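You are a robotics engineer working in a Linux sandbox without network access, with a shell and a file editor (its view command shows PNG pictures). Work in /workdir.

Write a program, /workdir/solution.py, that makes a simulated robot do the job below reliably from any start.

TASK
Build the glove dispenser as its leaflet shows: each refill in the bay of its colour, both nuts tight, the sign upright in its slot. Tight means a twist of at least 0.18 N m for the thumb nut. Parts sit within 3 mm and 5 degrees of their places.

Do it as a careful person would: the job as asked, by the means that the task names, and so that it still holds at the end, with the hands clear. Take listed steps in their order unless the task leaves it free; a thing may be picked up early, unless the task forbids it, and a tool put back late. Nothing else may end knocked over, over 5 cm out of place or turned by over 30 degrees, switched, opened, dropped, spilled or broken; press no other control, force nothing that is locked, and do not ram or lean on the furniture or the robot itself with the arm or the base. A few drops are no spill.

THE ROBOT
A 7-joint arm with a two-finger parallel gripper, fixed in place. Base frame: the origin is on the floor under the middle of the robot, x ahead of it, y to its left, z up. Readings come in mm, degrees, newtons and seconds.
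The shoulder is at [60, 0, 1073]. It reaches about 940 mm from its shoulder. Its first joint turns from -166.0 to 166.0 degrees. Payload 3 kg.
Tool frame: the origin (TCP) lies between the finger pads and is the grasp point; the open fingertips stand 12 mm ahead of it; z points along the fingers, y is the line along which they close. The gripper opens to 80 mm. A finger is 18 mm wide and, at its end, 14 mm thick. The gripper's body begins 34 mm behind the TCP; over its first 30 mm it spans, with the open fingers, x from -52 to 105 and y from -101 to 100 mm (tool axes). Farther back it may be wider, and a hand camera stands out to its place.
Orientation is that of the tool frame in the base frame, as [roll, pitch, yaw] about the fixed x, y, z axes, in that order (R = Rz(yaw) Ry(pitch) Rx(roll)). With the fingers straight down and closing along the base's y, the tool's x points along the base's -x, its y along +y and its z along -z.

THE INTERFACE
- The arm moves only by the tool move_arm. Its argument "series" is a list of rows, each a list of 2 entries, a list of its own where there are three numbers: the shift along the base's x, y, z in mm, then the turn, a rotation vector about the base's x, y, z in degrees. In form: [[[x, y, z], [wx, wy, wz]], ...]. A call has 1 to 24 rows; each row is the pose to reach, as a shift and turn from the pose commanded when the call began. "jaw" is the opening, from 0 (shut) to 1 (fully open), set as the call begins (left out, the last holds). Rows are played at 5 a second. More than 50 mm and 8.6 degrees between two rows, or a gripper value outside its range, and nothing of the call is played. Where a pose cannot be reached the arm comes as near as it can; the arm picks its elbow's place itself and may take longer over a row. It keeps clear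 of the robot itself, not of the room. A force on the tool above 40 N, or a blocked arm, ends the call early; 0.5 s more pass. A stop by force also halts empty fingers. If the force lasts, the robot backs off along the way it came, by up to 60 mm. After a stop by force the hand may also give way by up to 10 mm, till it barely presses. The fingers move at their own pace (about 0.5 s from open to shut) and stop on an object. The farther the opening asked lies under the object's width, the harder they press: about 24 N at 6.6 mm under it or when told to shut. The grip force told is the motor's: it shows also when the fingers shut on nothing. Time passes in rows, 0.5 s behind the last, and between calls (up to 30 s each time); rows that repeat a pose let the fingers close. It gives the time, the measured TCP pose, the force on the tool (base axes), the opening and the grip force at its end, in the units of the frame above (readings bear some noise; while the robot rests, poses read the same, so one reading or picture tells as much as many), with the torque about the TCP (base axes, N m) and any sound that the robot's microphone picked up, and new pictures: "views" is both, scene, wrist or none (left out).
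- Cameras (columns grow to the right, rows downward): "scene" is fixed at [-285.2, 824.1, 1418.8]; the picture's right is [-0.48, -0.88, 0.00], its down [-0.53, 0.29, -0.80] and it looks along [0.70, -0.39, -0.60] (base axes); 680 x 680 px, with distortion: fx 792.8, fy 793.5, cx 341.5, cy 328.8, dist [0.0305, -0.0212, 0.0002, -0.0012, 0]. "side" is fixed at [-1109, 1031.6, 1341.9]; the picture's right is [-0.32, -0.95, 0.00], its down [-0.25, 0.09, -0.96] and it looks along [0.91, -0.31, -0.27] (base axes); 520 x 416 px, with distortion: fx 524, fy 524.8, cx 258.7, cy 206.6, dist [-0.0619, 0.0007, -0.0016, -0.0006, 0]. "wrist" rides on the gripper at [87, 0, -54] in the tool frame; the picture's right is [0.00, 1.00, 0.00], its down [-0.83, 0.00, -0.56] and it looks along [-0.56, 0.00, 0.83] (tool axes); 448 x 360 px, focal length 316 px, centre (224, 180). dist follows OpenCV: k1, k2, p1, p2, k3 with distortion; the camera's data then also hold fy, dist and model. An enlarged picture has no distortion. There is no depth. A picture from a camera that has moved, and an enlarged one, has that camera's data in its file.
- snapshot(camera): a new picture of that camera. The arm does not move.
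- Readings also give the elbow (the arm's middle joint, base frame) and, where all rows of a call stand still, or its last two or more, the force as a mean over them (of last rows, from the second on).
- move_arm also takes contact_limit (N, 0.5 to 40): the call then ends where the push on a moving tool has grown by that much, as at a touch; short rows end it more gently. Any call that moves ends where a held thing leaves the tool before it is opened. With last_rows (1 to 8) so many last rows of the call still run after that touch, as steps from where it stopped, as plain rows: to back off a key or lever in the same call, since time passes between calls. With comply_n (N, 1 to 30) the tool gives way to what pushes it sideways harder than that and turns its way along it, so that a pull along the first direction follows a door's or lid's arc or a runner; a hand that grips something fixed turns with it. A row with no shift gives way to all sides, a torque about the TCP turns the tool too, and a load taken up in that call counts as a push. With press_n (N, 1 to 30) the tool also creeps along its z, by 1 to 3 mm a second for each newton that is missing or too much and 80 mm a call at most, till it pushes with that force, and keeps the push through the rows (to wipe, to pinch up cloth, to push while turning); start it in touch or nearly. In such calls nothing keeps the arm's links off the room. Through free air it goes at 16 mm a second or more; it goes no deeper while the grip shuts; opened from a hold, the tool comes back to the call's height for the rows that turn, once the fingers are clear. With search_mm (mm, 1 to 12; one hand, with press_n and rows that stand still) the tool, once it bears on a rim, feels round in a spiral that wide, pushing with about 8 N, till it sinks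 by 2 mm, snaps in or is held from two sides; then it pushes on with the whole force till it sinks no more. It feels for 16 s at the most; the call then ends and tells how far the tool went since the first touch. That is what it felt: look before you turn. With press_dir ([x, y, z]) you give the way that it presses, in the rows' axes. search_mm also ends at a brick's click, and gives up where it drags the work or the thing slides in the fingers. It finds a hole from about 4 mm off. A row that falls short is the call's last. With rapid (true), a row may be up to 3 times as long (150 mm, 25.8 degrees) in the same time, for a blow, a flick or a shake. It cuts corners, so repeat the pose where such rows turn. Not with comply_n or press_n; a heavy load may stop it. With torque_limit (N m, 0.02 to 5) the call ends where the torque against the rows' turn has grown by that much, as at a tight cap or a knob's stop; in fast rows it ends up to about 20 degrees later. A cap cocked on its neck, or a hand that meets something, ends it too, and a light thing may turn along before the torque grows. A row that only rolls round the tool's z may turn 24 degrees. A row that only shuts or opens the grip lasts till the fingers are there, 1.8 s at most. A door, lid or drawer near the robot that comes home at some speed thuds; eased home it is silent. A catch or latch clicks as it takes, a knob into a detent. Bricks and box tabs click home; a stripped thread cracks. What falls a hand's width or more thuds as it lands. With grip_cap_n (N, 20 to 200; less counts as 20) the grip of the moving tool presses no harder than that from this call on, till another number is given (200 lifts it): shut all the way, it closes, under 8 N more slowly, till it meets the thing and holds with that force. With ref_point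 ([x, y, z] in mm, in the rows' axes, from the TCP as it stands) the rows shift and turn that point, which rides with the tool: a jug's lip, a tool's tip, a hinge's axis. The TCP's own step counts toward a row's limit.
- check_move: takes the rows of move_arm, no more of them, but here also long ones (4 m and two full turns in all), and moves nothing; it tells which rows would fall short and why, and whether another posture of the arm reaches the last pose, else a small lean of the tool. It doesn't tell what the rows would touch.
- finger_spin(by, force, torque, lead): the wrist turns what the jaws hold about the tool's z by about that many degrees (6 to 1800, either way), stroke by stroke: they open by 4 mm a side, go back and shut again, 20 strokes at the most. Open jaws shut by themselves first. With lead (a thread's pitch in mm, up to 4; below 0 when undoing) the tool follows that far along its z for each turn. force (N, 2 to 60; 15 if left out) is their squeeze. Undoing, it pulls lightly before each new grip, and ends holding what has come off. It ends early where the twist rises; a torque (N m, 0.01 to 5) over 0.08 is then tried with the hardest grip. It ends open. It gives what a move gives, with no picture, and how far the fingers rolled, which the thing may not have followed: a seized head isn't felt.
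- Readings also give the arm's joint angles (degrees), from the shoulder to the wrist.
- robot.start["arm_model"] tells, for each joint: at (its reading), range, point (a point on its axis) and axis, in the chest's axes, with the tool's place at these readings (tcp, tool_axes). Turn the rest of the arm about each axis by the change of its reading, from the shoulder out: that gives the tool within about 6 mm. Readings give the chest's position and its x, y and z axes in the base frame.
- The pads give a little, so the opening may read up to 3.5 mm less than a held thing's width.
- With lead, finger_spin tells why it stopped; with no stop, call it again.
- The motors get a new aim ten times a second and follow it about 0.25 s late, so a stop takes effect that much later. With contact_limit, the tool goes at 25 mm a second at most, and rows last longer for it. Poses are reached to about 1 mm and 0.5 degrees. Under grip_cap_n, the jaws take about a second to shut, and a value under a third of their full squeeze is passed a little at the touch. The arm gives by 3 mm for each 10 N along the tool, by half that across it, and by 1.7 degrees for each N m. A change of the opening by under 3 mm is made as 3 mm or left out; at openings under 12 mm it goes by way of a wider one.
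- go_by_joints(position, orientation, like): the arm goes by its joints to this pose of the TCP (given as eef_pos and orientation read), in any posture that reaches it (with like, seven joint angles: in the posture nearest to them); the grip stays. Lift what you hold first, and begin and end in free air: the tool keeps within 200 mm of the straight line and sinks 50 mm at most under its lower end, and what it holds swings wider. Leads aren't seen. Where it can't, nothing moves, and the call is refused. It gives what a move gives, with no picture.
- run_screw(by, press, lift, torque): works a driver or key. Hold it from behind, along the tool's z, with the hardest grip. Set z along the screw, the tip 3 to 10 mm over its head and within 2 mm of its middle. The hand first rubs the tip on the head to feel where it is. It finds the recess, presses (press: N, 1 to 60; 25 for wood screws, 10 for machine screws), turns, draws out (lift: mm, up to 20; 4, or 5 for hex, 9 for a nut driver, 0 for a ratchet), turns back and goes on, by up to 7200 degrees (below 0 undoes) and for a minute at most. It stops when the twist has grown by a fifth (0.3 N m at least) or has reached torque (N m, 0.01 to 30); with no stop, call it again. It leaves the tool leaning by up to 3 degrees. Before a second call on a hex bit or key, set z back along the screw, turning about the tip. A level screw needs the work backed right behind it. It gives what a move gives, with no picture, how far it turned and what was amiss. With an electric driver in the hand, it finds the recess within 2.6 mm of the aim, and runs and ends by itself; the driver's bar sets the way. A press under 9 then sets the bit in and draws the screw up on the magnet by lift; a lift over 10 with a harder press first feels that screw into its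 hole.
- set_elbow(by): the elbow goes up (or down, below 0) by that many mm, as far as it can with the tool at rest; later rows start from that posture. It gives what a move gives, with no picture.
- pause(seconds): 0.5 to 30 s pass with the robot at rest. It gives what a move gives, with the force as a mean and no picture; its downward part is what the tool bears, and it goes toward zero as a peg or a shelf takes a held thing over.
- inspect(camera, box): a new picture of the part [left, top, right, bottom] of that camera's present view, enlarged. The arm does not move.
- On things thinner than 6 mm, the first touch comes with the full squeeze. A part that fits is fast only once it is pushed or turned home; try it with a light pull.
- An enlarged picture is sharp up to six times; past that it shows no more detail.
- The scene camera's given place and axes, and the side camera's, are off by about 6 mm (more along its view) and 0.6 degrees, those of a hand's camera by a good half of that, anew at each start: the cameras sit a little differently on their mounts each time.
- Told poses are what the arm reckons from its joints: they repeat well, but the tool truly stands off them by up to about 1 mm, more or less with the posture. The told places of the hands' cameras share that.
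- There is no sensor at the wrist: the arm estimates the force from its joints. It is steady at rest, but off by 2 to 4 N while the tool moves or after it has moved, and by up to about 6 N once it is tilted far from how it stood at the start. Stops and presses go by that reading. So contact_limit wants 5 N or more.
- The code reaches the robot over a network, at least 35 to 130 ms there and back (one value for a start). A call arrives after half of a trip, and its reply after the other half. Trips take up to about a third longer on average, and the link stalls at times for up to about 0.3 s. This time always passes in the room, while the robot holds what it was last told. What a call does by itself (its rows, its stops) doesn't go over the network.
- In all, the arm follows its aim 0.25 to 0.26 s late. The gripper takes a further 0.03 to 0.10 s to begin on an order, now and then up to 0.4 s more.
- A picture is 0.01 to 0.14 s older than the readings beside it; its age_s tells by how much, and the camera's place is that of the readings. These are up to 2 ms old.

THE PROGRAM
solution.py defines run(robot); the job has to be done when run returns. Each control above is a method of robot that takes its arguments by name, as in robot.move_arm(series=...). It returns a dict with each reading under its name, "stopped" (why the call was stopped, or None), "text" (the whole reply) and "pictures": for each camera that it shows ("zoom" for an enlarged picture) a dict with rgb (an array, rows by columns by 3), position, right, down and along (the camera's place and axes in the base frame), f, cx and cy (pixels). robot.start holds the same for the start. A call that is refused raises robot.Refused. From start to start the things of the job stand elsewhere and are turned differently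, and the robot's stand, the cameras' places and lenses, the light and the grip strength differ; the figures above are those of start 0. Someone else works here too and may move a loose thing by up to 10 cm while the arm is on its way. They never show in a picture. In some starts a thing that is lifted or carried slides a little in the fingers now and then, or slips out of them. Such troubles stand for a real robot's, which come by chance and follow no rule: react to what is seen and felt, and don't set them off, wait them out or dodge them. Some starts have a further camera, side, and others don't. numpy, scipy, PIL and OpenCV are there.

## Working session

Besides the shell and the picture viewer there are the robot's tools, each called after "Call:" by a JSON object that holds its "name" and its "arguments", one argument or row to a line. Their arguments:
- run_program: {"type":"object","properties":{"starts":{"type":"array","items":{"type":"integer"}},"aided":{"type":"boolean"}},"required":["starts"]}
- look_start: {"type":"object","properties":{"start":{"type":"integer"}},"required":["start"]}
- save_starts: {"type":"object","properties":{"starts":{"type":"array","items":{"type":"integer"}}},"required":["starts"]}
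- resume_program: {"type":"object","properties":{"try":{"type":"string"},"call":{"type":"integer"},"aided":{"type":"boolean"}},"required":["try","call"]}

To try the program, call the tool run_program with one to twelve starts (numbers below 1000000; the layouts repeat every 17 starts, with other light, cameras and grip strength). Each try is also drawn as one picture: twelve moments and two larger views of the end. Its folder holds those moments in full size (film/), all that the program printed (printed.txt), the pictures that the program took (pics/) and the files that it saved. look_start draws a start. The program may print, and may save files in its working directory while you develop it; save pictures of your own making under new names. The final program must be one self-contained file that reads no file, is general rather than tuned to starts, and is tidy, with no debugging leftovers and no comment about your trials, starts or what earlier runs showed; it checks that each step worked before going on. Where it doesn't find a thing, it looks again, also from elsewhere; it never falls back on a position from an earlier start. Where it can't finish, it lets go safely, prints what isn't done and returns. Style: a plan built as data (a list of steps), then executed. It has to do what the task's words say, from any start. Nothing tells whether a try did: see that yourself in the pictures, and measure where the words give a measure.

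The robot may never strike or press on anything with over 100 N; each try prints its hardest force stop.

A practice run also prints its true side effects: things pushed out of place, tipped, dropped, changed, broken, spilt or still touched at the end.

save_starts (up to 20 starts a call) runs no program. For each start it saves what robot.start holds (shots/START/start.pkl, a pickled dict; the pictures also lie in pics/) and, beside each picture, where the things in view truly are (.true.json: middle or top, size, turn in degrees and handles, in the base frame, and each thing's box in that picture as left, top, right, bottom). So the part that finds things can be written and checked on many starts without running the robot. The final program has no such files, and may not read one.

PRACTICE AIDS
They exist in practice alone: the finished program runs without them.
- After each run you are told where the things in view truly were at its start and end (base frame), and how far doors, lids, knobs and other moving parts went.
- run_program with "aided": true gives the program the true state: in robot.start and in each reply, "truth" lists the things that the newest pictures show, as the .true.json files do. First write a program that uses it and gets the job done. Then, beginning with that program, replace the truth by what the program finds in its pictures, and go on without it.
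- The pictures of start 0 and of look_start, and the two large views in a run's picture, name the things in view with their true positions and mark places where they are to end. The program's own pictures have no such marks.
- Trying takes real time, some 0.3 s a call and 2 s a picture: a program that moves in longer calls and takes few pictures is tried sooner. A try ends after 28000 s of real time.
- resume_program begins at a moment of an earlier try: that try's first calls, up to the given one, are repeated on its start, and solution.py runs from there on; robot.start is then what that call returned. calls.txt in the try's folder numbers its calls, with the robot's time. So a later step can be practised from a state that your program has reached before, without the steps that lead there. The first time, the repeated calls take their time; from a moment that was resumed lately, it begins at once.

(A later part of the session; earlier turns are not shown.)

```bash
cd /workdir; cat dev/src/g_build.py
```

```text
# ---------------------------------------------------------------- handling the parts

TOUCH = 10      # the push, in N, that ends a part's way down
TWIST = 0.35    # the twist, in N m, that the nuts are given
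THREAD = 7      # how far over its seat a nut meets its thread
IN_PAD_PLANE = np.array([1, 0, 1, 0, 1, 0])
PITCHES = (0, 7, 14, 20, 26, -8, -16)
CARRY = 153     # how far over the plate a part's foot is carried
HOVER = 12      # how far over its entry a part is lined up


@dataclass
class Grasp:
    tool: np.ndarray    # the tool's pose that takes the part
    grip: np.ndarray    # the part's pose in the tool's frame
    gap: float          # the opening on the way in
    seat: np.ndarray    # the part's place on the base, either way round
    cost: float


class Builder:
    def __init__(self, robot):
        self.robot, self.arm = robot, Arm(robot)
        self.bench = Bench(robot, self.arm)
        self.grip = self.seat = None
        self.centred = False

    def risk(self, tool, gap, obstacles):
        """Zero where the hand has room and reach to spare, above 10 where it does not fit."""
        room = clearance([(tool @ pose, half) for pose, half in hand_boxes(gap)[8:]], obstacles)
        finger_room = clearance([(tool @ pose, half) for pose, half in finger_boxes(gap)], obstacles)
        return (self.arm.strain(tool) + 4 * max(0, 1 - room / 14) ** 2 + 10 * (room < 2)
                + max(0, 1 - finger_room / 5) + 10 * (finger_room < 0.5))

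    def plan_grasp(self, part, seat):
        """The grasp that suits both the part's present place and its seat."""
        kind, bench = part.kind, self.bench
        width, obstacles = 2 * kind.shape.half[0], bench.boxes(without=part)
        spins = [turn(Z, angle) for angle in range(0, 360, 10 if kind.round else 180)]
        sides = (0, 6, -6, 12, -12, 18, -18) if kind is BAR else (0,)
        holds = [(0.4 * rank + abs(pitch) / 14,
                  hand_pose((0, offset, kind.shape.half[2] - kind.depth + abs(pitch) / 6), 90, pitch))
                 for rank, offset in enumerate(kind.offsets) for pitch in ((0,) if kind.round else PITCHES)]
        ways = sorted(((3 / extra + abs(side) / 8, side, width + extra + 2 * abs(side))
                       for side in sides for extra in (8, 12, 18)), key=first)
        best = Grasp(None, None, None, None, 10)
        for awkward, hold in sorted(holds, key=first):
            cost, place = min(((awkward + self.risk(bench.base @ seat @ spin @ hold, width + 6, obstacles), seat @ spin)
                               for spin in spins), key=first)
            for (more, side, gap), spin in itertools.product(ways, spins):
                if cost + more < best.cost:
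                    tool = level(part.pose) @ spin @ shift(side) @ hold
                    grasp = Grasp(tool, inverse(hold), gap, place, cost + more + self.risk(tool, gap, obstacles))
                    best = min(best, grasp, key=lambda option: option.cost)
        if best.tool is None:
            raise Trouble(f"no room to take the {kind.name}")
        return best

    def take(self, part, seat):
        """Take the part from where it stands. Gives its seat, turned the way that suits the grasp."""
        arm, bench, kind = self.arm, self.bench, part.kind
        grasp = self.plan_grasp(part, seat)
        for _ in range(3):
            above = raised(grasp.tool, 60)
            bench.travel(above, jaw=1.0)
            self.see_loose(part)
            grasp = self.plan_grasp(part, seat)
            distance, angle = apart(raised(grasp.tool, 60), above)
            if distance < 15 and angle < 11:
                break
        clear = kind.depth + FINGER_TIP + 8
        arm.move(raised(grasp.tool, clear), step=20, jaw=grasp.gap / OPENING)
        hold = inverse(level(part.pose)) @ grasp.tool
        self.see_loose(part)
        tool = level(part.pose) @ hold
        arm.settle(raised(tool, clear), tool[:3, 3] + Z * clear)
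        if arm.slide(tool[2, 3] - arm.pose[2, 3], 5, contact_limit=7):
            raise Trouble(f"the fingers met something on their way round the {kind.name}")
        arm.set_jaws(0)
        if not -4 < arm.gap - 2 * kind.shape.half[0] < 1.5:
            raise Trouble(f"the fingers missed the {kind.name}")
        self.grip = from_twist(to_twist(inverse(arm.pose) @ tool) * IN_PAD_PLANE) @ grasp.grip
        bench.held, part.pose = part, None
        if stop := arm.slide(25, 6):
            raise Trouble(stop)
        return grasp.seat

    def see_loose(self, part):
        """Make sure that a part still stands where it was, and bring its pose up to date."""
        bench = self.bench
        pictures = [bench.snap()]
        if part.kind.round:
            pictures.append(bench.zoom(pictures[0], [part.pose[:3, 3]], 60))
        fit = best_fit(near(part.pose, 4), lambda guess: bench.fit_part(part, pictures, guess, 4), 0.8)
        if fit.support < SURE or fit.colour < 0.6:
            part.pose, part.last = None, part.pose[:3, 3]
            raise Trouble(f"the {part.kind.name} is not where it was")
        part.pose = fit.pose

    def see_load(self, pictures):
        """Bring the held part's pose in the fingers up to date."""
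        bench, part, tool = self.bench, self.bench.held, self.arm.pose
        side = 0.4 if self.centred else 1.5
        slack = (2, side, 2, 0.5, 3, 0.01) if part.kind.round else (4, side, 3, 0.35, 4, 0.25)
        slips = sorted(itertools.product((0, 7, -7), (0, 6, -6), (0, 6, -6, 12, -12)), key=np.linalg.norm)
        boxes = boxes_of(bench.base_shape, bench.base)
        fit = best_fit((tool @ shift(x, 0, z) @ turn(Y, pitch) @ self.grip for x, z, pitch in slips), lambda guess: fit_shape(
            pictures, part.kind.shape, guess, slack, boxes, (4, 2.5, 1.5, 0.9, 0.6, 0.4), tool[:3, :3]), 0.72)
        if fit.support < 0.55:
            raise Trouble(f"the {part.kind.name} does not sit in the fingers as it should")
        self.grip, part.pose = inverse(tool) @ fit.pose, fit.pose

    def centre_camera(self):
        """The first part in the fingers shows where the tool's middle truly is."""
        self.see_load([self.bench.snap()])
        offset = carry(self.grip, inverse(self.grip)[:3, 3] * [0, 1, 1])[1]
        self.bench.centre_camera(offset)
        self.grip, self.centred = shift(y=-offset) @ self.grip, True

    def over_seat(self, seat, height):
        """The tool's pose that holds the part at a height over its seat."""
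        return self.bench.base @ raised(seat, height) @ inverse(self.grip)

    def off_seat(self, seat):
        """The held part's shift and turn from its seat, in the seat's axes."""
        return to_twist(inverse(self.bench.base @ seat) @ self.arm.pose @ self.grip)

    def viewing_pose(self, seat, height, entry):
        """Over the seat, but held back or aside so that the camera sees the entry past the part."""
        kind, tool = self.bench.held.kind, self.over_seat(seat, height)
        if kind is BAR:
            return tool @ shift(y=26 * np.sign((self.bench.base[:3, 3] - entry) @ tool[:3, 1]))
        camera = tool @ self.bench.lens
        sight, forward = camera[:3, :3] @ [0, -0.46, 1], unit(tool[:3, 0] * [1, 1, 0])
        back = (camera[:3, 3] + sight * (entry[2] - camera[2, 3]) / sight[2] - entry) @ forward
        return shift(*(-np.clip(back, 0, 60 if kind.round else 25) * forward)) @ tool

    def line_up(self, seat):
        """Bring the held part near its entry, by looks at it and at the base from two heights."""
        arm, bench, kind = self.arm, self.bench, self.bench.held.kind
        foot = -Z * kind.shape.half[2]
        mark = foot + Y * kind.mark * np.sign(self.grip[0, 1])
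        for low, height in enumerate((CARRY - carry(seat, foot)[2], kind.entry + HOVER)):
            entry = carry(bench.base @ raised(seat, kind.entry), mark)
            bench.travel(self.viewing_pose(seat, height, entry), under=carry(self.grip, foot)[2] + 5, straight=low)
            if not self.centred:
                self.centre_camera()
            whole = bench.snap()
            if kind.round or kind is BAR:
                close = bench.zoom(whole, [entry], 45)
                own = bench.zoom(whole, [carry(arm.pose @ self.grip, mark - foot)], 70)
            else:
                close = own = bench.zoom(whole, [entry, carry(arm.pose @ self.grip, mark)], 50)
            self.see_load([whole, own])
            bench.refit_base([whole, close])
        bench.refine_base([close])

    def insert(self, seat):
        """Lower the held part until it bears; where it catches on a rim, feel round."""
        arm, bench, kind = self.arm, self.bench, self.bench.held.kind
        home = THREAD if kind.round else 0
        goal = self.over_seat(seat, kind.entry + 4)
        arm.move(raised(goal, 5), step=15, swing=3)
        arm.slide(goal[2, 3] - arm.pose[2, 3], 4)
        arm.settle(goal, carry(goal @ self.grip, -Z * kind.shape.half[2]))
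        caught = arm.slide(-9, 2, contact_limit=TOUCH)
        for _ in range(5):
            height = self.off_seat(seat)[2] - home
            if not caught and height > -2:
                arm.slide(-height - 3, 4 if height > 15 else 2, contact_limit=TOUCH)
            whole = bench.snap()
            self.see_load([whole, bench.zoom(whole, [arm.pose[:3, 3]], 70)] if kind.round else [whole])
            off = self.off_seat(seat)
            if off[2] - home < 2 and np.linalg.norm(off[:2]) < 3.5 and (kind.round or np.linalg.norm(off[3:]) < 2):
                return
            if np.linalg.norm(off[3:5]) > 8 or off[2] - home < -3:
                break
            arm.play([np.zeros(6)] * 5, press_n=10, search_mm=3, press_dir=[0, 0, -1])
            caught = self.off_seat(seat)[2] - home < 1
        raise Trouble(f"the {kind.name} does not go into its place")

    def let_go(self):
        """Open in two short steps, so that the fingers do not swing out against a neighbour."""
        arm, part = self.arm, self.bench.held
        arm.set_jaws(arm.gap - 1)
        arm.set_jaws(2 * part.kind.shape.half[0] + (12 if part.kind.round else 4))
        part.pose, self.bench.held = arm.pose @ self.grip, None

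    def centre_on(self, nut, seat):
        """Set the open fingers round a nut on its stud. Gives the nut's height over its seat."""
        arm, bench = self.arm, self.bench
        self.see_loose(nut)
        tool = hand_pose(carry(nut.pose, Z * (NUT.shape.half[2] - NUT.depth)), heading_of(arm.pose))
        arm.move(tool, step=5)
        arm.settle(tool, tool[:3, 3])
        return (inverse(bench.base @ seat) @ nut.pose)[2, 3]

    def tighten(self, nut, seat):
        """Spin a nut down its stud until it takes the full twist."""
        arm = self.arm
        for _ in range(8):
            height = self.centre_on(nut, seat)
            print("HEIGHT", height)
            before = arm.pose[2, 3]
            stop = arm.note(self.robot.finger_spin(by=1800, lead=1.0, torque=TWIST))
            nut.pose = raised(nut.pose, arm.pose[2, 3] - before)
            if stop and "twist" in stop:
                print("HEIGHT", self.centre_on(nut, seat))
                return
        raise Trouble("the thumb nut does not come tight")

    def choose(self, kind, seat):
        """The loose part of a kind that is easiest to bring to the seat."""
        bench = self.bench
        loose = [part for part in bench.parts if part.kind is kind and part.seat is None]
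        for part in loose:
            if part.pose is None:
                bench.find_again(part, part.last if part.last is not None else bench.base[:3, 3])
        found = [part for part in loose if part.pose is not None]
        if not found:
            raise Trouble(f"the {kind.name} is nowhere to be seen")
        return min(found, key=lambda part: self.plan_grasp(part, seat).cost)

    def fit(self, kind, seat):
        """One attempt at bringing a part to its seat."""
        bench = self.bench
        if bench.held is None:
            self.seat = self.take(self.choose(kind, seat), seat)
        part, seat = bench.held, self.seat
        self.line_up(seat)
        self.insert(seat)
        self.let_go()
        if kind.round:
            self.tighten(part, seat)
        self.arm.slide(40, 8)
        bench.check_seat(part, seat)

    def recover(self):
        """After a trouble, get clear and take stock of what the fingers hold."""
        arm, bench = self.arm, self.bench
        arm.play([np.zeros(6)])
        part = bench.held
        if part is not None and arm.gap < 2 * part.kind.shape.half[0] - 3.5:
            part.pose, part.last, bench.held = None, arm.pose[:3, 3], None
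        if bench.held is None and arm.reply["finger_force"] > 5:
            arm.set_jaws(arm.gap + 12)
        under = FINGER_TIP if bench.held is None else carry(self.grip, -Z * part.kind.shape.half[2])[2] + 5
        arm.slide(max(5, bench.table + 160 + under - arm.pose[2, 3]), 8)


def run(robot):
    builder = Builder(robot)
    bench = builder.bench
    bench.find_base()
    bench.calibrate()
    bench.survey()
    plan = [(CHEEK, shift(x, 0, 36.5)) for x in (-STUD_X, STUD_X)]
    plan += [(REFILLS[colour], shift(BAY_PITCH * (bench.colours.index(colour) - 1), 0, 36)) for colour in REFILL_COLOURS]
    plan += [(BAR, shift(0, STUD_Y, 78) @ turn(Z, 90))] + [(NUT, shift(x, STUD_Y, 90.5)) for x in (-STUD_X, STUD_X)]
    plan += [(SIGN, shift(0, SLOT_Y, 67.5) @ turn(Z, 90))]
    for kind, seat in plan:
        for _ in range(3):
            try:
                builder.fit(kind, seat)
                break
            except Trouble:
                builder.recover()
        else:
            print("not done:", kind.name)
            return
    print("all done")
```

```bash
cd /workdir; cat dev/lg.sh; ls runs | tail -5; ls runs/018*/ | head -30; grep -n "finger\|TQ\|HEIGHT\|TEXT" runs/018*/printed.txt | cut -c1-420 | tail -75
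```

```text
#!/bin/bash
# lg.sh run [pattern]
grep -v '^\s*$' /workdir/runs/$1*/printed.txt | sed 's/  */ /g' | grep -E "${2:-.}" | cut -c1-${3:-200}
014_start0
015_start0
016_start0
017_start0
018_start0
calls.txt
film
film.png
fit000.jpg
fit001.jpg
fit002.jpg
fit003.jpg
fit004.jpg
fit005.jpg
fit006.jpg
fit007.jpg
fit008.jpg
fit009.jpg
fit010.jpg
fit011.jpg
fit012.jpg
fit013.jpg
fit014.jpg
fit015.jpg
fit016.jpg
fit017.jpg
fit018.jpg
fit019.jpg
fit020.jpg
fit021.jpg
fit022.jpg
fit023.jpg
fit024.jpg
fit025.jpg
fit026.jpg
430:TQ cw2 [-0.08, 0.12, -0.08] -110.1 -1.8 [5.2, -0.9, -0.9]
433:     TEXT mean force: [4.95, -0.8, -1.07] | wrist_torque: [0.1, 0.23, 0.17]
434:TQ cw3 [0.1, 0.23, 0.17] -111.0 -1.0 [5.4, -1.4, -1.1]
437:     TEXT mean force: [4.94, -0.9, -1.33] | wrist_torque: [-0.28, -0.21, 0.15]
438:TQ cw4 [-0.28, -0.21, 0.15] -111.9 -0.1 [4.4, -0.6, -1.5]
441:     TEXT mean force: [5.28, -0.41, -1.35] | wrist_torque: [-0.13, -0.11, 0.09]
442:TQ cw5 [-0.13, -0.11, 0.09] -113.2 1.0 [5.0, -0.5, -1.3]
445:     TEXT mean force: [5.26, -0.81, -1.47] | wrist_torque: [-0.12, -0.1, 0.08]
446:TQ cw6 [-0.12, -0.1, 0.08] -113.9 1.7 [4.9, -0.7, -1.5]
449:     TEXT mean force: [6.44, 1.8, -1.53] | wrist_torque: [-0.06, -0.04, -0.09]
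450:TQ ccw1 [-0.06, -0.04, -0.09] -113.3 1.2 [6.5, 1.7, -1.5]
453:     TEXT mean force: [4.45, -0.97, -1.71] | wrist_torque: [-0.16, -0.12, -0.09]
454:TQ ccw2 [-0.16, -0.12, -0.09] -112.5 0.5 [4.6, -0.6, -1.8]
457:     TEXT mean force: [3.83, -1.14, -1.02] | wrist_torque: [-0.22, -0.23, -0.08]
458:TQ ccw3 [-0.22, -0.23, -0.08] -111.5 -0.7 [3.6, -1.1, -0.9]
461:     TEXT mean force: [4.08, -1.08, -1.15] | wrist_torque: [0.15, 0.27, -0.09]
462:TQ ccw4 [0.15, 0.27, -0.09] -110.6 -1.4 [4.5, -1.5, -1.2]
465:     TEXT mean force: [3.8, -0.84, -1.15] | wrist_torque: [0.1, 0.25, -0.01]
466:TQ ccw5 [0.1, 0.25, -0.01] -109.8 -2.1 [4.0, -1.0, -1.4]
469:     TEXT mean force: [3.71, -0.79, -0.93] | wrist_torque: [0.04, 0.04, -0.27]
470:TQ ccw6 [0.04, 0.04, -0.27] -108.7 -2.9 [3.6, -1.3, -0.9]
473:     TEXT mean force: [3.86, -0.71, -0.76] | wrist_torque: [0.01, 0.23, -0.15]
474:TQ ccw7 [0.01, 0.23, -0.15] -108.0 -3.5 [4.1, -0.5, -0.9]
477:     TEXT mean force: [4.29, -1.38, -0.77] | wrist_torque: [-0.07, 0.11, -0.28]
478:TQ ccw8 [-0.07, 0.11, -0.28] -106.7 -4.6 [4.6, -0.9, -1.1]
481:     TEXT mean force: [4.84, -1.02, -1.13] | wrist_torque: [0.08, 0.07, -0.13]
482:TQ ccw9 [0.08, 0.07, -0.13] -105.8 -5.6 [4.5, -1.4, -1.1]
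485:     TEXT mean force: [5.01, -0.95, -1.25] | wrist_torque: [-0.12, -0.11, -0.29]
486:TQ ccw10 [-0.12, -0.11, -0.29] -104.9 -6.4 [4.8, -0.9, -1.6]
489:     TEXT mean force: [5.33, -1.7, -0.66] | wrist_torque: [-0.08, 0.2, -0.25]
490:TQ ccw11 [-0.08, 0.2, -0.25] -103.6 -7.4 [5.5, -1.2, -0.8]
493:     TEXT mean force: [5.39, -1.7, -0.45] | wrist_torque: [0.15, 0.25, -0.1]
494:TQ ccw12 [0.15, 0.25, -0.1] -102.9 -8.0 [5.5, -1.9, -0.7]
497:     TEXT mean force: [4.54, -1.8, -0.38] | wrist_torque: [0.09, 0.35, -0.14]
498:TQ ccw13 [0.09, 0.35, -0.14] -101.8 -9.1 [4.7, -1.9, -0.3]
501:     TEXT mean force: [4.04, -1.88, -0.28] | wrist_torque: [0.0, 0.34, -0.24]
502:TQ ccw14 [0.0, 0.34, -0.24] -100.9 -9.9 [4.5, -1.8, -0.5]
505:     TEXT mean force: [1.25, 0.14, -0.81] | wrist_torque: [-0.03, -0.04, -0.17]
506:TQ open [-0.03, -0.04, -0.17] -100.4 -10.3 [1.3, 0.1, -0.7]
507:  #353 t569 finger   {'by': 180, 'lead': 1.0, 'torque': 0.35} -> [389.6, 590.9, 830.1] F[1.1, -0.7, -0.9] g39.2/0.1 q7 -10.5 ez 1258 
508:     TEXT mean force: [0.89, -0.67, -0.9] | wrist_torque: [-0.04, 0.2, -0.08] | fingers rolled: 180.0 | strokes: 4
559:HEIGHT 6.265971569413523
560:  #394 t667 finger   {'by': 1800, 'lead': 1.0, 'torque': 0.35} -> [539.1, 432.1, 831.1] F[0.6, -0.8, -0.9] g38.9/0.1 q7 118.5 ez 1277 
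561:     TEXT mean force: [0.3, -0.8, -1.33] | wrist_torque: [0.09, 0.04, -0.2] | fingers rolled: 1030.0 | strokes: 7
565:HEIGHT 2.820437550152292
566:  #398 t737 finger   {'by': 1800, 'lead': 1.0, 'torque': 0.35} -> [538.8, 433.6, 829.6] F[3.0, 0.7, -1.0] g38.9/0.1 q7 118.5 ez 1276 
567:     TEXT mean force: [2.17, 0.19, -1.22] | wrist_torque: [-0.18, 0.4, -0.18] | fingers rolled: 1080.0 | strokes: 7
571:HEIGHT -0.12831560466463543
572:  #402 t771 finger   {'by': 1800, 'lead': 1.0, 'torque': 0.35} -> [539.3, 432.4, 830.1] F[2.0, 0.0, -1.0] g38.9/0.1 q7 -57.8 ez 1275 the twist at the wrist rose to the torque asked for
573:     TEXT mean force: [1.94, -0.03, -1.11] | wrist_torque: [0.08, 0.16, -0.14] | fingers rolled: 219.0 | strokes: 4 | stopped: the twist at the wrist rose to the torque asked for
578:HEIGHT 0.37156627617798677
580:     TEXT mean force: [2.79, 0.86, -1.52] | wrist_torque: [-0.15, 0.33, -0.06]
581:TQ open [-0.15, 0.33, -0.06] -67.7 -57.6 [2.8, 0.9, -1.6]
584:     TEXT mean force: [2.8, 0.66, -1.86] | wrist_torque: [-0.21, 0.21, -0.18]
585:TQ open+5 [-0.21, 0.21, -0.18] -62.7 -62.0 [2.8, 0.8, -1.8]
588:     TEXT mean force: [3.44, -0.95, -0.82] | wrist_torque: [0.11, 0.26, -0.15]
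589:TQ open-5 [0.11, 0.26, -0.15] -67.5 -57.7 [3.3, -0.8, -0.7]
592:     TEXT mean force: [5.24, -1.81, -0.35] | wrist_torque: [0.11, -0.01, -0.16]
593:TQ shut [0.11, -0.01, -0.16] -67.4 -57.7 [5.7, -1.1, -0.8]
596:     TEXT mean force: [6.27, -1.51, -0.78] | wrist_torque: [0.04, 0.5, 0.04]
597:TQ cw1 [0.04, 0.5, 0.04] -68.2 -56.9 [6.8, -1.4, -1.1]
600:     TEXT mean force: [3.91, -0.71, -0.39] | wrist_torque: [0.11, 0.17, 0.28]
601:TQ cw2 [0.11, 0.17, 0.28] -69.1 -56.2 [2.8, -1.4, 0.1]
604:     TEXT mean force: [3.17, -0.33, -0.5] | wrist_torque: [-0.02, 0.33, 0.08]
605:TQ cw3 [-0.02, 0.33, 0.08] -70.0 -55.4 [3.1, -0.7, 0.1]
608:     TEXT mean force: [3.68, 0.07, 0.03] | wrist_torque: [-0.12, 0.27, -0.02]
609:TQ cw4 [-0.12, 0.27, -0.02] -71.3 -54.3 [4.2, 0.6, -0.3]
612:     TEXT mean force: [3.45, 0.28, 0.31] | wrist_torque: [-0.11, -0.06, 0.03]
613:TQ cw5 [-0.11, -0.06, 0.03] -72.0 -53.7 [3.5, 1.0, -0.1]
616:     TEXT mean force: [3.17, 0.5, 0.42] | wrist_torque: [-0.14, 0.35, 0.04]
617:TQ cw6 [-0.14, 0.35, 0.04] -73.1 -52.7 [3.6, 0.8, 0.2]
620:     TEXT mean force: [3.2, 0.5, 0.28] | wrist_torque: [-0.05, 0.19, -0.06]
621:TQ open [-0.05, 0.19, -0.06] -73.6 -52.2 [3.2, 0.5, 0.2]
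622:  #428 t803 finger   {'by': 180, 'lead': 1.0, 'torque': 0.35} -> [538.4, 430.6, 832.1] F[2.5, -1.8, 0.3] g39.2/0.2 q7 108.1 ez 1282 
623:     TEXT mean force: [2.51, -1.76, 0.16] | wrist_torque: [0.27, 0.23, -0.09] | fingers rolled: 180.0 | strokes: 2
```

```bash
cd /workdir; ls runs/018*/ | grep -v fit; ls runs/018*/pics | tail -20; sed -n '345,356p;392,430p' runs/018*/calls.txt | cut -c1-250; ls runs/018*/pics/*true* 2>/dev/null | head -3
```

```text
calls.txt
film
film.png
pics
printed.txt
solution.py
449_zoom.json
449_zoom.png
478_wrist.json
478_wrist.png
480_wrist.json
480_wrist.png
482_wrist.json
482_wrist.png
491_wrist.json
491_wrist.png
492_zoom.json
492_zoom.png
494_wrist.json
494_wrist.png
495_zoom.json
495_zoom.png
505_wrist.json
505_wrist.png
510_wrist.json
510_wrist.png
345 537.4 s move_arm
346 538.5 s pause
347 539.4 s move_arm
348 540.4 s pause
349 541.4 s move_arm
350 542.4 s pause
351 543.6 s move_arm
352 544.6 s pause
353 569.0 s finger_spin
354 570.6 s move_arm
355 571.5 s move_arm
356 572.7 s move_arm
392 605.5 s inspect
393 606.3 s move_arm
394 666.8 s finger_spin
395 666.9 s snapshot
396 666.9 s inspect
397 667.8 s move_arm
398 736.9 s finger_spin
399 737.0 s snapshot
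400 737.0 s inspect
401 737.9 s move_arm
402 771.4 s finger_spin
403 771.4 s snapshot
404 771.5 s inspect
405 772.4 s move_arm
406 773.3 s move_arm
407 774.4 s pause
408 775.3 s move_arm
409 776.3 s pause
410 777.3 s move_arm
411 778.3 s pause
412 779.5 s move_arm
413 780.5 s pause
414 781.5 s move_arm
415 782.5 s pause
416 783.5 s move_arm
417 784.5 s pause
418 785.5 s move_arm
419 786.5 s pause
420 787.4 s move_arm
421 788.5 s pause
422 789.4 s move_arm
423 790.5 s pause
424 791.4 s move_arm
425 792.4 s pause
426 793.6 s move_arm
427 794.6 s pause
428 802.7 s finger_spin
429 804.2 s move_arm
430 805.0 s move_arm
```

```bash
cd /workdir; cat shots/0/pics/*scene*.true.json | head -c 2500; echo; sed -n '395,432p' runs/018*/printed.txt | cut -c1-300
```

```text
{"time_s": 0.0, "things": [{"name": "dispenser base", "centre": [435.0, 480.0, 774.0], "size": [240.0, 174.0, 108.0], "yaw": -47.0, "tilt": 0, "foot_top_z": [720.0, 828.0], "box": [221, 272, 405, 467]}, {"name": "side cheek", "centre": [195.0, 643.0, 760.0], "size": [18.0, 120.0, 73.0], "yaw": -41.0, "tilt": 0, "foot_top_z": [724.0, 797.0], "box": [216, 508, 340, 589]}, {"name": "side cheek", "centre": [255.0, 591.0, 760.0], "size": [18.0, 120.0, 73.0], "yaw": -41.0, "tilt": 0, "foot_top_z": [724.0, 797.0], "box": [242, 451, 356, 527]}, {"name": "blue glove refill", "centre": [277.0, 778.0, 760.0], "size": [40.0, 116.0, 72.0], "yaw": -41.0, "tilt": 0, "foot_top_z": [724.0, 796.0], "box": [55, 495, 190, 592]}, {"name": "green glove refill", "centre": [327.0, 735.0, 760.0], "size": [40.0, 116.0, 72.0], "yaw": -41.0, "tilt": 0, "foot_top_z": [724.0, 796.0], "box": [86, 450, 211, 540]}, {"name": "orange glove refill", "centre": [377.0, 692.0, 760.0], "size": [40.0, 116.0, 72.0], "yaw": -41.0, "tilt": 0, "foot_top_z":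 [724.0, 796.0], "box": [115, 409, 231, 493]}, {"name": "keeper bar", "centre": [622.0, 351.0, 729.0], "size": [238.0, 24.0, 10.0], "yaw": 37.0, "tilt": 0, "foot_top_z": [724.0, 734.0], "box": [266, 266, 411, 315]}, {"name": "gloves sign", "centre": [730.0, 315.0, 791.0], "size": [150.0, 4.0, 135.0], "yaw": 37.0, "tilt": 0, "foot_top_z": [724.0, 859.0], "box": [282, 171, 368, 265]}, {"name": "thumb nut", "centre": [626.0, 245.0, 731.0], "size": [26.0, 26.0, 15.0], "yaw": -53.0, "tilt": 0, "foot_top_z": [724.0, 739.0], "box": [385, 261, 403, 276]}, {"name": "thumb nut", "centre": [578.0, 209.0, 731.0], "size": [26.0, 26.0, 15.0], "yaw": -53.0, "tilt": 0, "foot_top_z": [724.0, 739.0], "box": [421, 269, 438, 284]}]}
HEIGHT 0.547260602748338
  #294 t489 finger   {'by': 1800, 'lead': 1.0, 'torque': 0.35} -> [391.9, 591.3, 830.0] F[1.6, -0.1, -1.5] g38.6/0.1 q7 -3.4 ez 1257 the twist at the wrist rose to the torque asked for
     TEXT mean force: [1.41, -0.25, -1.34] | wrist_torque: [0.03, 0.06, -0.12] | fingers rolled: 301.0 | strokes: 5 | stopped: the twist at the wrist rose to the torque asked for
> centre_on thumb nut
 FIT74 see_loose x1 sup 0.90 col 1.00 seen 1.00 moved [ 0.66  2.82  0.74 -0.08  0.2   0.  ] at [390.44 594.21 821.61] yaw 83.42 sd [0.07 0.18 0.13 0.22 0.24 0.01]
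  #297 t490 move_a 1 [[-1.5, 2.9, 1.1], [0.4, -0.1, -0.0]]  -> [390.6, 593.8, 831.2] F[1.9, -0.3, -1.0] g38.6/0.0 q7 -3.1 ez 1258 
  #298 t491 move_a 2 [[-0.1, 0.3, -0.0], [0.0, 0.0, 0.0]]  -> [389.7, 594.3, 831.0] F[1.9, -0.4, -0.7] g38.6/0.0 q7 -3.1 ez 1257 
  #299 t492 move_a 2 [[0.4, -0.0, 0.0], [0.0, 0.0, 0.0]]  -> [390.7, 593.7, 831.0] F[1.7, -0.5, -1.0] g38.6/0.1 q7 -3.2 ez 1257 
  #300 t492 move_a 2 [[-0.2, 0.3, 0.0], [0.0, 0.0, 0.0]]  -> [390.4, 595.3, 830.9] F[1.3, -0.6, -0.8] g38.6/0.0 q7 -3.1 ez 1257 
  #301 t493 move_a 2 [[0.0, -0.6, 0.0], [0.0, 0.0, 0.0]]  -> [390.7, 593.8, 831.2] F[1.3, -0.5, -0.8] g38.6/0.1 q7 -3.2 ez 1257 
  #302 t494 move_a 2 [[-0.2, 0.3, -0.0], [0.0, 0.0, 0.0]]  -> [389.7, 594.5, 831.2] F[1.3, -0.6, -0.6] g38.6/0.1 q7 -3.1 ez 1257 
  #303 t495 move_a 2 [[0.4, -0.2, -0.0], [0.0, 0.0, 0.0]]  -> [390.7, 594.1, 831.1] F[1.1, -0.1, -0.6] g38.6/0.1 q7 -3.2 ez 1257 
HEIGHT 0.0947377303346002
  #304 t496 pause   {'seconds': 0.5} -> [390.7, 594.1, 831.1] F[1.2, -0.1, -0.7] g38.6/0.0 q7 -3.1 ez 1257 
     TEXT mean force: [1.08, -0.23, -0.75] | wrist_torque: [0.13, 0.01, -0.04]
TQ open [0.13, 0.01, -0.04] -108.5 -3.1 [1.2, -0.1, -0.7]
  #305 t497 move_a 2 [[0.0, 0.0, 0.0], [0.0, 0.0, 5.0]]  -> [390.5, 594.2, 831.3] F[2.9, 0.2, -0.7] g38.6/0.0 q7 -7.5 ez 1257 
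  #306 t498 pause   {'seconds': 0.5} -> [390.5, 594.2, 831.3] F[2.8, 0.2, -0.8] g38.6/0.1 q7 -7.5 ez 1257 
     TEXT mean force: [2.83, 0.13, -0.78] | wrist_torque: [-0.04, 0.08, 0.03]
TQ open+5 [-0.04, 0.08, 0.03] -103.6 -7.5 [2.8, 0.2, -0.8]
  #307 t499 move_a 2 [[0.0, 0.0, 0.0], [0.0, 0.0, -5.0]]  -> [390.8, 594.0, 831.1] F[1.7, 1.0, -0.6] g38.6/0.0 q7 -3.1 ez 1257 
  #308 t500 pause   {'seconds': 0.5} -> [390.7, 594.0, 831.1] F[1.8, 1.0, -0.5] g38.6/0.0 q7 -3.1 ez 1257 
     TEXT mean force: [1.71, 0.96, -0.53] | wrist_torque: [-0.08, 0.14, 0.05]
TQ open-5 [-0.08, 0.14, 0.05] -108.6 -3.1 [1.8, 1.0, -0.5]
  #309 t501 move_a 2 [[0.0, 0.0, 0.0], [0.0, 0.0, 0.0]] {'jaw': 0.0} -> [391.3, 593.6, 831.1] F[3.9, 0.3, -0.3] g24.6/24.2 q7 -3.1 ez 1257 
  #310 t502 pause   {'seconds': 0.5} -> [391.3, 593.6, 831.1] F[4.4, -0.3, -0.5] g24.6/24.1 q7 -3.0 ez 1257 
     TEXT mean force: [4.08, -0.48, -0.24] | wrist_torque: [-0.18, 0.02, -0.12]
TQ shut [-0.18, 0.02, -0.12] -108.6 -3.0 [4.4, -0.3, -0.5]
  #311 t504 move_a 2 [[0.0, 0.0, 0.0], [0.0, 0.0, -1.0]]  -> [391.3, 593.6, 831.1] F[4.6, -0.6, -0.4] g24.6/24.5 q7 -2.8 ez 1257 
  #312 t505 pause   {'seconds': 0.5} -> [391.3, 593.6, 831.1] F[4.4, -1.0, 0.2] g24.6/23.6 q7 -2.8 ez 1257 
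     TEXT mean force: [4.55, -0.76, -0.23] | wrist_torque: [-0.22, -0.01, 0.08]
TQ cw1 [-0.22, -0.01, 0.08] -109.1 -2.8 [4.4, -1.0, 0.2]
  #313 t506 move_a 2 [[0.0, 0.0, 0.0], [0.0, 0.0, -1.0]]  -> [391.4, 593.7, 831.1] F[5.5, -1.4, -0.9] g24.6/24.0 q7 -2.0 ez 1257 
  #314 t507 pause   {'seconds': 0.5} -> [391.4, 593.7, 831.1] F[5.2, -0.9, -0.9] g24.6/24.1 q7 -1.8 ez 1257 
     TEXT mean force: [5.17, -0.91, -0.87] | wrist_torque: [-0.08, 0.12, -0.08]
TQ cw2 [-0.08, 0.12, -0.08] -110.1 -1.8 [5.2, -0.9, -0.9]
  #315 t508 move_a 2 [[0.0, 0.0, 0.0], [0.0, 0.0, -1.0]]  -> [391.4, 593.8, 831.1] F[5.1, -1.0, -1.1] g24.6/24.2 q7 -1.2 ez 1257 
  #316 t508 pause   {'seconds': 0.5} -> [391.4, 593.8, 831.1] F[5.4, -1.4, -1.1] g24.6/24.0 q7 -1.0 ez 1257 
```

```bash
cd /workdir; cat > dev/tq1.py <<'E'
import numpy as np
from scipy.spatial.transform import Rotation
def run(robot):
    def head(r):
        R = Rotation.from_euler("xyz", r["orientation"], degrees=True).as_matrix(); return np.degrees(np.arctan2(R[1,0],R[0,0]))
    def nut():
        r = robot.snapshot(camera="wrist"); p = np.array(r["eef_pos"]) if "eef_pos" in r else None
        ts = [t for t in r["truth"] if "nut" in t["name"]]
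        t = min(ts, key=lambda t: np.linalg.norm(np.array(t["centre"][:2]) - [539, 432]))
        return t["yaw"], t["centre"], t["tilt"]
    def tq(n=14):
        v = [robot.move_arm(series=[[[0,0,0],[0,0,0]]]) for _ in range(n)]
        z = np.array([r["wrist_torque"][2] for r in v]); r = v[-1]
        return f"tz {z.mean():+.3f} sd {z.std():.3f} head {head(r):.1f} q7 {r['joint angles'][6]} gap {r['finger_gap']} Fz {r['contact_force'][2]} z {r['eef_pos'][2]}"
    def roll(a, step=8, **kw):
        n = int(np.ceil(abs(a)/step)); 
        return robot.move_arm(series=[[[0,0,0],[0,0,a*(k+1)/n]] for k in range(n)], **kw)
    def jaw(g): robot.move_arm(series=[[[0,0,0],[0,0,0]]]*3, jaw=g/80)
    print("start", nut(), tq())
    for rep in range(2):
        roll(165); roll(-5); print("open", tq(), nut())
        jaw(0); print("shut", tq(), nut())
        for k in range(10):
            r = roll(-15, 5); print(rep, k, tq(10), nut(), r["stopped"] or "", [l for l in r["text"].splitlines() if "sound" in l or "hear" in l])
        jaw(38); print("open", tq(), nut())
    for t in (0.35, 0.25, 0.5):
        r = robot.finger_spin(by=-200, lead=-1.0, force=60); print("undo", r["fingers rolled"], r["strokes"], r["stopped"], r["finger_gap"], nut())
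        jaw(38)
        r = robot.finger_spin(by=500, lead=1.0, torque=t); print("spin", t, r["fingers rolled"], r["strokes"], r["stopped"], nut(), [l for l in r["text"].splitlines() if "sound" in l or "hear" in l])
E
cp dev/tq1.py solution.py; sed -n 396,403p runs/018*/calls.txt
```

```text
396 666.9 s inspect
397 667.8 s move_arm
398 736.9 s finger_spin
399 737.0 s snapshot
400 737.0 s inspect
401 737.9 s move_arm
402 771.4 s finger_spin
403 771.4 s snapshot
```

Call:
{"name": "resume_program", "arguments": {
  "try": "018_start0",
  "call": 401,
  "aided": true
}}

```text
start 0: the program ran to its end; ended at 1177 s after 368 calls; force stops 0; side effects: none; picture: runs/019_start0/film.png
truly, at the start (base frame, mm): dispenser base middle [435.0, 480.0, 774.0], turned -47.0 degrees; side cheek middle [195.0, 643.0, 760.0], turned -41.0 degrees; side cheek middle [255.0, 591.0, 760.0], turned -41.0 degrees; blue glove refill middle [277.0, 778.0, 760.0], turned -41.0 degrees; green glove refill middle [327.0, 735.0, 760.0], turned -41.0 degrees; orange glove refill middle [377.0, 692.0, 760.0], turned -41.0 degrees; keeper bar middle [622.0, 351.0, 729.0], turned 37.0 degrees; gloves sign middle [730.0, 315.0, 791.0], turned 37.0 degrees; thumb nut middle [626.0, 245.0, 731.0], turned -53.0 degrees; thumb nut middle [578.0, 209.0, 731.0], turned -53.0 degrees
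truly, at the end (base frame, mm): dispenser base middle [435.0, 481.0, 774.0], turned -47.0 degrees; side cheek middle [510.0, 402.0, 768.0], turned 134.0 degrees; side cheek middle [361.0, 560.0, 768.0], turned 133.0 degrees; blue glove refill middle [394.0, 525.0, 768.0], turned -47.0 degrees; green glove refill middle [435.0, 481.0, 768.0], turned -46.0 degrees; orange glove refill middle [476.0, 437.0, 768.0], turned -46.0 degrees; keeper bar middle [467.0, 510.0, 810.0], turned 133.0 degrees; gloves sign middle [730.0, 315.0, 791.0], turned 37.0 degrees; thumb nut middle [541.0, 432.0, 822.0], turned -20.0 degrees; thumb nut middle [392.0, 590.0, 822.0], turned -59.0 degrees; dispenser fittings tray middle [651.0, 313.0, 729.0], turned -53.0 degrees; glove dispenser leaflet middle [862.0, 561.0, 853.0], turned -45.0 degrees; refill tray middle [276.0, 676.0, 725.0], turned -41.0 degrees; loose stack of plastic gloves middle [906.0, 203.0, 723.0], its own corners [[819.0, 210.0, 722.0], [911.0, 114.0, 723.0], [1003.0, 220.0, 723.0], [896.0, 298.0, 722.0]], 100% lying open
truly, parts that move: upper organiser drawer slides from 0 (shut) to 145 (open) mm: 0 at the start, 0 to 0 on the way, 0 at the end; lower organiser drawer slides from 0 (shut) to 145 (open) mm: 0 at the start, 0 to 0 on the way, 0 at the end
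1.1 gap 24.6 Fz -1.4 z 829.9 (-17.0, [541.0, 432.0, 822.0], 0)  []
0 5 tz +0.006 sd 0.069 head 161.8 q7 54.7 gap 25.1 Fz -1.0 z 829.7 (-22.0, [541.0, 432.0, 822.0], 0)  []
0 6 tz -0.138 sd 0.055 head 146.5 q7 68.3 gap 24.6 Fz -0.4 z 829.9 (-22.0, [541.0, 432.0, 822.0], 0)  []
0 7 tz +0.118 sd 0.027 head 131.9 q7 81.4 gap 25.1 Fz -0.7 z 830.0 (-22.0, [541.0, 432.0, 822.0], 0)  []
0 8 tz -0.130 sd 0.025 head 116.7 q7 95.2 gap 24.6 Fz -1.2 z 829.9 (-21.0, [541.0, 432.0, 822.0], 0)  []
0 9 tz -0.056 sd 0.036 head 102.0 q7 108.4 gap 25.1 Fz -1.4 z 830.0 (-21.0, [541.0, 432.0, 822.0], 0)  []
open tz -0.111 sd 0.005 head 102.0 q7 108.4 gap 38.1 Fz -1.3 z 830.0 (-21.0, [541.0, 432.0, 822.0], 0)
open tz -0.061 sd 0.006 head -98.3 q7 -33.2 gap 38.1 Fz -0.4 z 830.6 (-21.0, [541.0, 432.0, 822.0], 0)
shut tz +0.093 sd 0.072 head -98.1 q7 -33.3 gap 24.6 Fz -0.4 z 830.5 (-21.0, [541.0, 432.0, 822.0], 0)
1 0 tz -0.055 sd 0.097 head -113.1 q7 -19.9 gap 25.4 Fz 0.7 z 830.4 (-22.0, [541.0, 432.0, 822.0], 0)  []
1 1 tz -0.130 sd 0.072 head -128.2 q7 -6.4 gap 24.6 Fz 0.3 z 830.3 (-23.0, [541.0, 432.0, 822.0], 0)  []
1 2 tz +0.005 sd 0.130 head -143.3 q7 6.0 gap 25.4 Fz -0.3 z 830.2 (-23.0, [541.0, 432.0, 822.0], 0)  []
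1 3 tz -0.097 sd 0.113 head -158.2 q7 19.5 gap 24.6 Fz 0.3 z 830.1 (-23.0, [541.0, 432.0, 822.0], 0)  []
1 4 tz -0.004 sd 0.108 head -173.1 q7 32.7 gap 25.4 Fz 0.6 z 830.1 (-23.0, [541.0, 432.0, 822.0], 0)  []
1 5 tz +0.014 sd 0.084 head 171.8 q7 46.3 gap 24.6 Fz 0.7 z 830.1 (-23.0, [541.0, 432.0, 822.0], 0)  []
1 6 tz +0.055 sd 0.066 head 156.8 q7 59.7 gap 25.4 Fz 0.3 z 830.1 (-23.0, [541.0, 432.0, 822.0], 0)  []
1 7 tz +0.019 sd 0.037 head 141.6 q7 73.3 gap 24.6 Fz -1.1 z 830.0 (-24.0, [541.0, 432.0, 822.0], 0)  []
1 8 tz +0.033 sd 0.030 head 126.9 q7 86.6 gap 25.4 Fz 0.4 z 829.9 (-24.0, [541.0, 432.0, 822.0], 0)  []
1 9 tz +0.057 sd 0.036 head 111.8 q7 100.0 gap 24.6 Fz 0.1 z 830.0 (-24.0, [541.0, 432.0, 822.0], 0)  []
open tz +0.094 sd 0.005 head 111.8 q7 100.0 gap 37.8 Fz 0.3 z 830.5 (-24.0, [541.0, 432.0, 822.0], 0)
undo -200.0 3 None 38.6 (176.0, [541.0, 432.0, 823.0], 0)
spin 0.35 402.0 9 None (-22.0, [542.0, 432.0, 822.0], 0) []
undo -200.0 4 None 38.6 (180.0, [541.0, 432.0, 823.0], 0)
spin 0.25 141.0 3 the twist at the wrist rose to the torque asked for (-11.0, [541.0, 432.0, 822.0], 0) []
undo -200.0 3 None 38.6 (-171.0, [541.0, 432.0, 823.0], 0)
spin 0.5 303.0 4 the twist at the wrist rose to the torque asked for (-20.0, [541.0, 432.0, 822.0], 0) []
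```

```bash
cd /workdir; cat runs/019_start0/printed.txt | cut -c1-200
```

```text
start (47.0, [540.0, 432.0, 823.0], 0) tz -0.147 sd 0.006 head 91.6 q7 118.8 gap 38.9 Fz -0.7 z 830.4
open tz +0.030 sd 0.004 head -108.1 q7 -25.2 gap 38.9 Fz 0.8 z 830.0 (47.0, [540.0, 432.0, 823.0], 0)
shut tz +0.097 sd 0.005 head -108.0 q7 -25.2 gap 25.1 Fz 0.8 z 830.4 (47.0, [541.0, 432.0, 823.0], 0)
0 0 tz +0.060 sd 0.008 head -123.3 q7 -12.5 gap 25.1 Fz -0.2 z 830.3 (32.0, [541.0, 432.0, 823.0], 0)  []
0 1 tz -0.030 sd 0.004 head -138.3 q7 1.0 gap 25.1 Fz -0.3 z 830.2 (17.0, [541.0, 432.0, 822.0], 0)  []
0 2 tz -0.229 sd 0.082 head -153.4 q7 14.6 gap 25.1 Fz 1.0 z 830.1 (3.0, [541.0, 432.0, 822.0], 0)  []
0 3 tz -0.176 sd 0.080 head -168.3 q7 27.9 gap 24.6 Fz 0.1 z 830.0 (-4.0, [541.0, 432.0, 822.0], 0)  []
0 4 tz +0.080 sd 0.097 head 176.9 q7 41.1 gap 24.6 Fz -1.4 z 829.9 (-17.0, [541.0, 432.0, 822.0], 0)  []
0 5 tz +0.006 sd 0.069 head 161.8 q7 54.7 gap 25.1 Fz -1.0 z 829.7 (-22.0, [541.0, 432.0, 822.0], 0)  []
0 6 tz -0.138 sd 0.055 head 146.5 q7 68.3 gap 24.6 Fz -0.4 z 829.9 (-22.0, [541.0, 432.0, 822.0], 0)  []
0 7 tz +0.118 sd 0.027 head 131.9 q7 81.4 gap 25.1 Fz -0.7 z 830.0 (-22.0, [541.0, 432.0, 822.0], 0)  []
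0 8 tz -0.130 sd 0.025 head 116.7 q7 95.2 gap 24.6 Fz -1.2 z 829.9 (-21.0, [541.0, 432.0, 822.0], 0)  []
0 9 tz -0.056 sd 0.036 head 102.0 q7 108.4 gap 25.1 Fz -1.4 z 830.0 (-21.0, [541.0, 432.0, 822.0], 0)  []
open tz -0.111 sd 0.005 head 102.0 q7 108.4 gap 38.1 Fz -1.3 z 830.0 (-21.0, [541.0, 432.0, 822.0], 0)
open tz -0.061 sd 0.006 head -98.3 q7 -33.2 gap 38.1 Fz -0.4 z 830.6 (-21.0, [541.0, 432.0, 822.0], 0)
shut tz +0.093 sd 0.072 head -98.1 q7 -33.3 gap 24.6 Fz -0.4 z 830.5 (-21.0, [541.0, 432.0, 822.0], 0)
1 0 tz -0.055 sd 0.097 head -113.1 q7 -19.9 gap 25.4 Fz 0.7 z 830.4 (-22.0, [541.0, 432.0, 822.0], 0)  []
1 1 tz -0.130 sd 0.072 head -128.2 q7 -6.4 gap 24.6 Fz 0.3 z 830.3 (-23.0, [541.0, 432.0, 822.0], 0)  []
1 2 tz +0.005 sd 0.130 head -143.3 q7 6.0 gap 25.4 Fz -0.3 z 830.2 (-23.0, [541.0, 432.0, 822.0], 0)  []
1 3 tz -0.097 sd 0.113 head -158.2 q7 19.5 gap 24.6 Fz 0.3 z 830.1 (-23.0, [541.0, 432.0, 822.0], 0)  []
1 4 tz -0.004 sd 0.108 head -173.1 q7 32.7 gap 25.4 Fz 0.6 z 830.1 (-23.0, [541.0, 432.0, 822.0], 0)  []
1 5 tz +0.014 sd 0.084 head 171.8 q7 46.3 gap 24.6 Fz 0.7 z 830.1 (-23.0, [541.0, 432.0, 822.0], 0)  []
1 6 tz +0.055 sd 0.066 head 156.8 q7 59.7 gap 25.4 Fz 0.3 z 830.1 (-23.0, [541.0, 432.0, 822.0], 0)  []
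1 7 tz +0.019 sd 0.037 head 141.6 q7 73.3 gap 24.6 Fz -1.1 z 830.0 (-24.0, [541.0, 432.0, 822.0], 0)  []
1 8 tz +0.033 sd 0.030 head 126.9 q7 86.6 gap 25.4 Fz 0.4 z 829.9 (-24.0, [541.0, 432.0, 822.0], 0)  []
1 9 tz +0.057 sd 0.036 head 111.8 q7 100.0 gap 24.6 Fz 0.1 z 830.0 (-24.0, [541.0, 432.0, 822.0], 0)  []
open tz +0.094 sd 0.005 head 111.8 q7 100.0 gap 37.8 Fz 0.3 z 830.5 (-24.0, [541.0, 432.0, 822.0], 0)
undo -200.0 3 None 38.6 (176.0, [541.0, 432.0, 823.0], 0)
spin 0.35 402.0 9 None (-22.0, [542.0, 432.0, 822.0], 0) []
undo -200.0 4 None 38.6 (180.0, [541.0, 432.0, 823.0], 0)
spin 0.25 141.0 3 the twist at the wrist rose to the torque asked for (-11.0, [541.0, 432.0, 822.0], 0) []
undo -200.0 3 None 38.6 (-171.0, [541.0, 432.0, 823.0], 0)
spin 0.5 303.0 4 the twist at the wrist rose to the torque asked for (-20.0, [541.0, 432.0, 822.0], 0) []
```

```bash
cd /workdir; ls -l --time-style=full-iso runs/019_start0/printed.txt dev/tq1.py runs/018_start0/printed.txt runs/018_start0/solution.py | cut -c25-; cat > dev/tq2.py <<'E'
import numpy as np
from scipy.spatial.transform import Rotation
def run(robot):
    def head(r):
        R = Rotation.from_euler("xyz", r["orientation"], degrees=True).as_matrix(); return round(np.degrees(np.arctan2(R[1,0],R[0,0])),1)
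    def nut():
        r = robot.snapshot(camera="wrist")
        ts = [t for t in r["truth"] if "nut" in t["name"]]
        return min(ts, key=lambda t: np.linalg.norm(np.array(t["centre"][:2]) - [539, 432]))["yaw"]
    def roll(a, step=20, **kw):
        n = int(np.ceil(abs(a)/step)); 
        return robot.move_arm(series=[[[0,0,0],[0,0,a*(k+1)/n]] for k in range(n)], **kw)
    def jaw(g): return robot.move_arm(series=[[[0,0,0],[0,0,0]]]*3, jaw=g/80)
    def to(q):
        r = jaw(38); return roll(r["joint angles"][6] - q)
    to(-100); jaw(0); roll(160); to(-100); 
    print("loose", nut())
    for lim in (0.05, 0.1, 0.14, 0.18, 0.22, 0.26, 0.3, 0.35, 0.4, 0.5):
        to(-60); a = jaw(0); r = roll(-96, 4, torque_limit=lim)
        print(lim, "turned", round((head(r)-head(a)+180)%360-180,1), "nut", nut(), r["stopped"], r["wrist_torque"][2], a["wrist_torque"][2], r["finger_gap"])
    for rep in range(2):
        to(-60); a = jaw(0 if rep == 0 else 38); v = [roll(-5) for _ in range(24)]
        z = np.array([r["wrist_torque"][2] for r in v]); print("steps", rep, z.mean().round(3), z.tolist(), [r["finger_gap"] for r in v], nut())
E
cp dev/tq2.py solution.py
```

```text
  1868 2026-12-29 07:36:33.580301975 +0000 dev/tq1.py
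 78638 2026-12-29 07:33:42.384309663 +0000 runs/018_start0/printed.txt
 69377 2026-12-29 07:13:37.007877088 +0000 runs/018_start0/solution.py
  3261 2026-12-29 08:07:43.724217989 +0000 runs/019_start0/printed.txt
```

Call:
{"name": "resume_program", "arguments": {
  "try": "018_start0",
  "call": 401,
  "aided": true
}}

```text
start 0: the program ran to its end; ended at 864 s after 113 calls; force stops 1, the hardest at 58 N; side effects: none; picture: runs/020_start0/film.png
truly, at the start (base frame, mm): dispenser base middle [435.0, 480.0, 774.0], turned -47.0 degrees; side cheek middle [195.0, 643.0, 760.0], turned -41.0 degrees; side cheek middle [255.0, 591.0, 760.0], turned -41.0 degrees; blue glove refill middle [277.0, 778.0, 760.0], turned -41.0 degrees; green glove refill middle [327.0, 735.0, 760.0], turned -41.0 degrees; orange glove refill middle [377.0, 692.0, 760.0], turned -41.0 degrees; keeper bar middle [622.0, 351.0, 729.0], turned 37.0 degrees; gloves sign middle [730.0, 315.0, 791.0], turned 37.0 degrees; thumb nut middle [626.0, 245.0, 731.0], turned -53.0 degrees; thumb nut middle [578.0, 209.0, 731.0], turned -53.0 degrees
truly, at the end (base frame, mm): dispenser base middle [435.0, 480.0, 774.0], turned -47.0 degrees; side cheek middle [510.0, 400.0, 768.0], turned 133.0 degrees; side cheek middle [362.0, 559.0, 768.0], turned 133.0 degrees; blue glove refill middle [395.0, 524.0, 768.0], turned -47.0 degrees; green glove refill middle [436.0, 480.0, 768.0], turned -46.0 degrees; orange glove refill middle [476.0, 436.0, 768.0], turned -47.0 degrees; keeper bar middle [467.0, 509.0, 810.0], turned 133.0 degrees; gloves sign middle [730.0, 315.0, 791.0], turned 37.0 degrees; thumb nut middle [542.0, 430.0, 822.0], turned -24.0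 degrees; thumb nut middle [393.0, 590.0, 822.0], turned -60.0 degrees; dispenser fittings tray middle [651.0, 313.0, 729.0], turned -53.0 degrees; glove dispenser leaflet middle [862.0, 561.0, 853.0], turned -45.0 degrees; refill tray middle [276.0, 676.0, 725.0], turned -41.0 degrees; loose stack of plastic gloves middle [906.0, 203.0, 723.0], its own corners [[819.0, 210.0, 722.0], [911.0, 114.0, 723.0], [1003.0, 220.0, 723.0], [896.0, 298.0, 722.0]], 100% lying open
loose -146.0
0.05 turned -4.1 nut -151.0 stopped in row 3: the torque grew by the amount asked; the commanded pose is now the measured one -0.06 -0.05 24.6
0.1 turned -6.0 nut -157.0 stopped in row 3: the torque grew by the amount asked; the commanded pose is now the measured one -0.09 -0.13 24.6
0.14 turned -23.8 nut 179.0 stopped in row 8: the torque grew by the amount asked; the commanded pose is now the measured one 0.01 -0.09 24.8
0.18 turned -96.0 nut 82.0 None -0.05 -0.07 24.6
0.22 turned -4.8 nut 78.0 stopped in row 3: the torque grew by the amount asked; the commanded pose is now the measured one -0.08 -0.2 24.6
0.26 turned -42.8 nut 36.0 stopped in row 12: the torque grew by the amount asked; the commanded pose is now the measured one 0.02 -0.16 25.1
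0.3 turned -34.5 nut 0.0 stopped in row 10: the torque grew by the amount asked; the commanded pose is now the measured one -0.09 -0.08 25.1
0.35 turned -95.9 nut -21.0 None -0.01 -0.07 25.1
0.4 turned -10.7 nut -21.0 stopped in row 4: the torque grew by the amount asked; the commanded pose is now the measured one -0.29 -0.23 24.6
0.5 turned -18.4 nut -21.0 stopped in row 7: the torque grew by the amount asked; the commanded pose is now the measured one -0.23 -0.29 24.8
steps 0 0.118 [0.04, 0.16, -0.07, 0.32, 0.15, 0.03, -0.04, -0.06, 0.02, 0.03, 0.14, 0.11, 0.16, 0.09, 0.05, 0.25, 0.12, 0.1, 0.09, 0.09, 0.07, 0.25, 0.45, 0.29] [25.4, 25.1, 24.6, 24.8, 25.1, 25.4, 25.4, 25.1, 24.6, 24.6, 25.1, 25.4, 25.4, 25.1, 24.8, 24.8, 25.1, 25.4, 25.4, 25.1, 24.8, 24.6, 25.1, 25.4] -24.0
steps 1 -0.061 [-0.05, -0.1, -0.01, -0.08, 0.15, -0.01, 0.14, -0.12, -0.12, -0.16, -0.19, -0.14, -0.12, 0.01, -0.05, -0.11, -0.01, -0.08, -0.08, -0.03, -0.2, -0.06, 0.08, -0.12] [38.1, 38.1, 38.1, 38.1, 38.1, 38.1, 38.1, 38.1, 38.1, 38.1, 38.1, 38.1, 38.1, 38.1, 38.1, 38.1, 38.1, 38.1, 38.1, 38.1, 38.1, 38.1, 38.1, 38.1] -24.0
```

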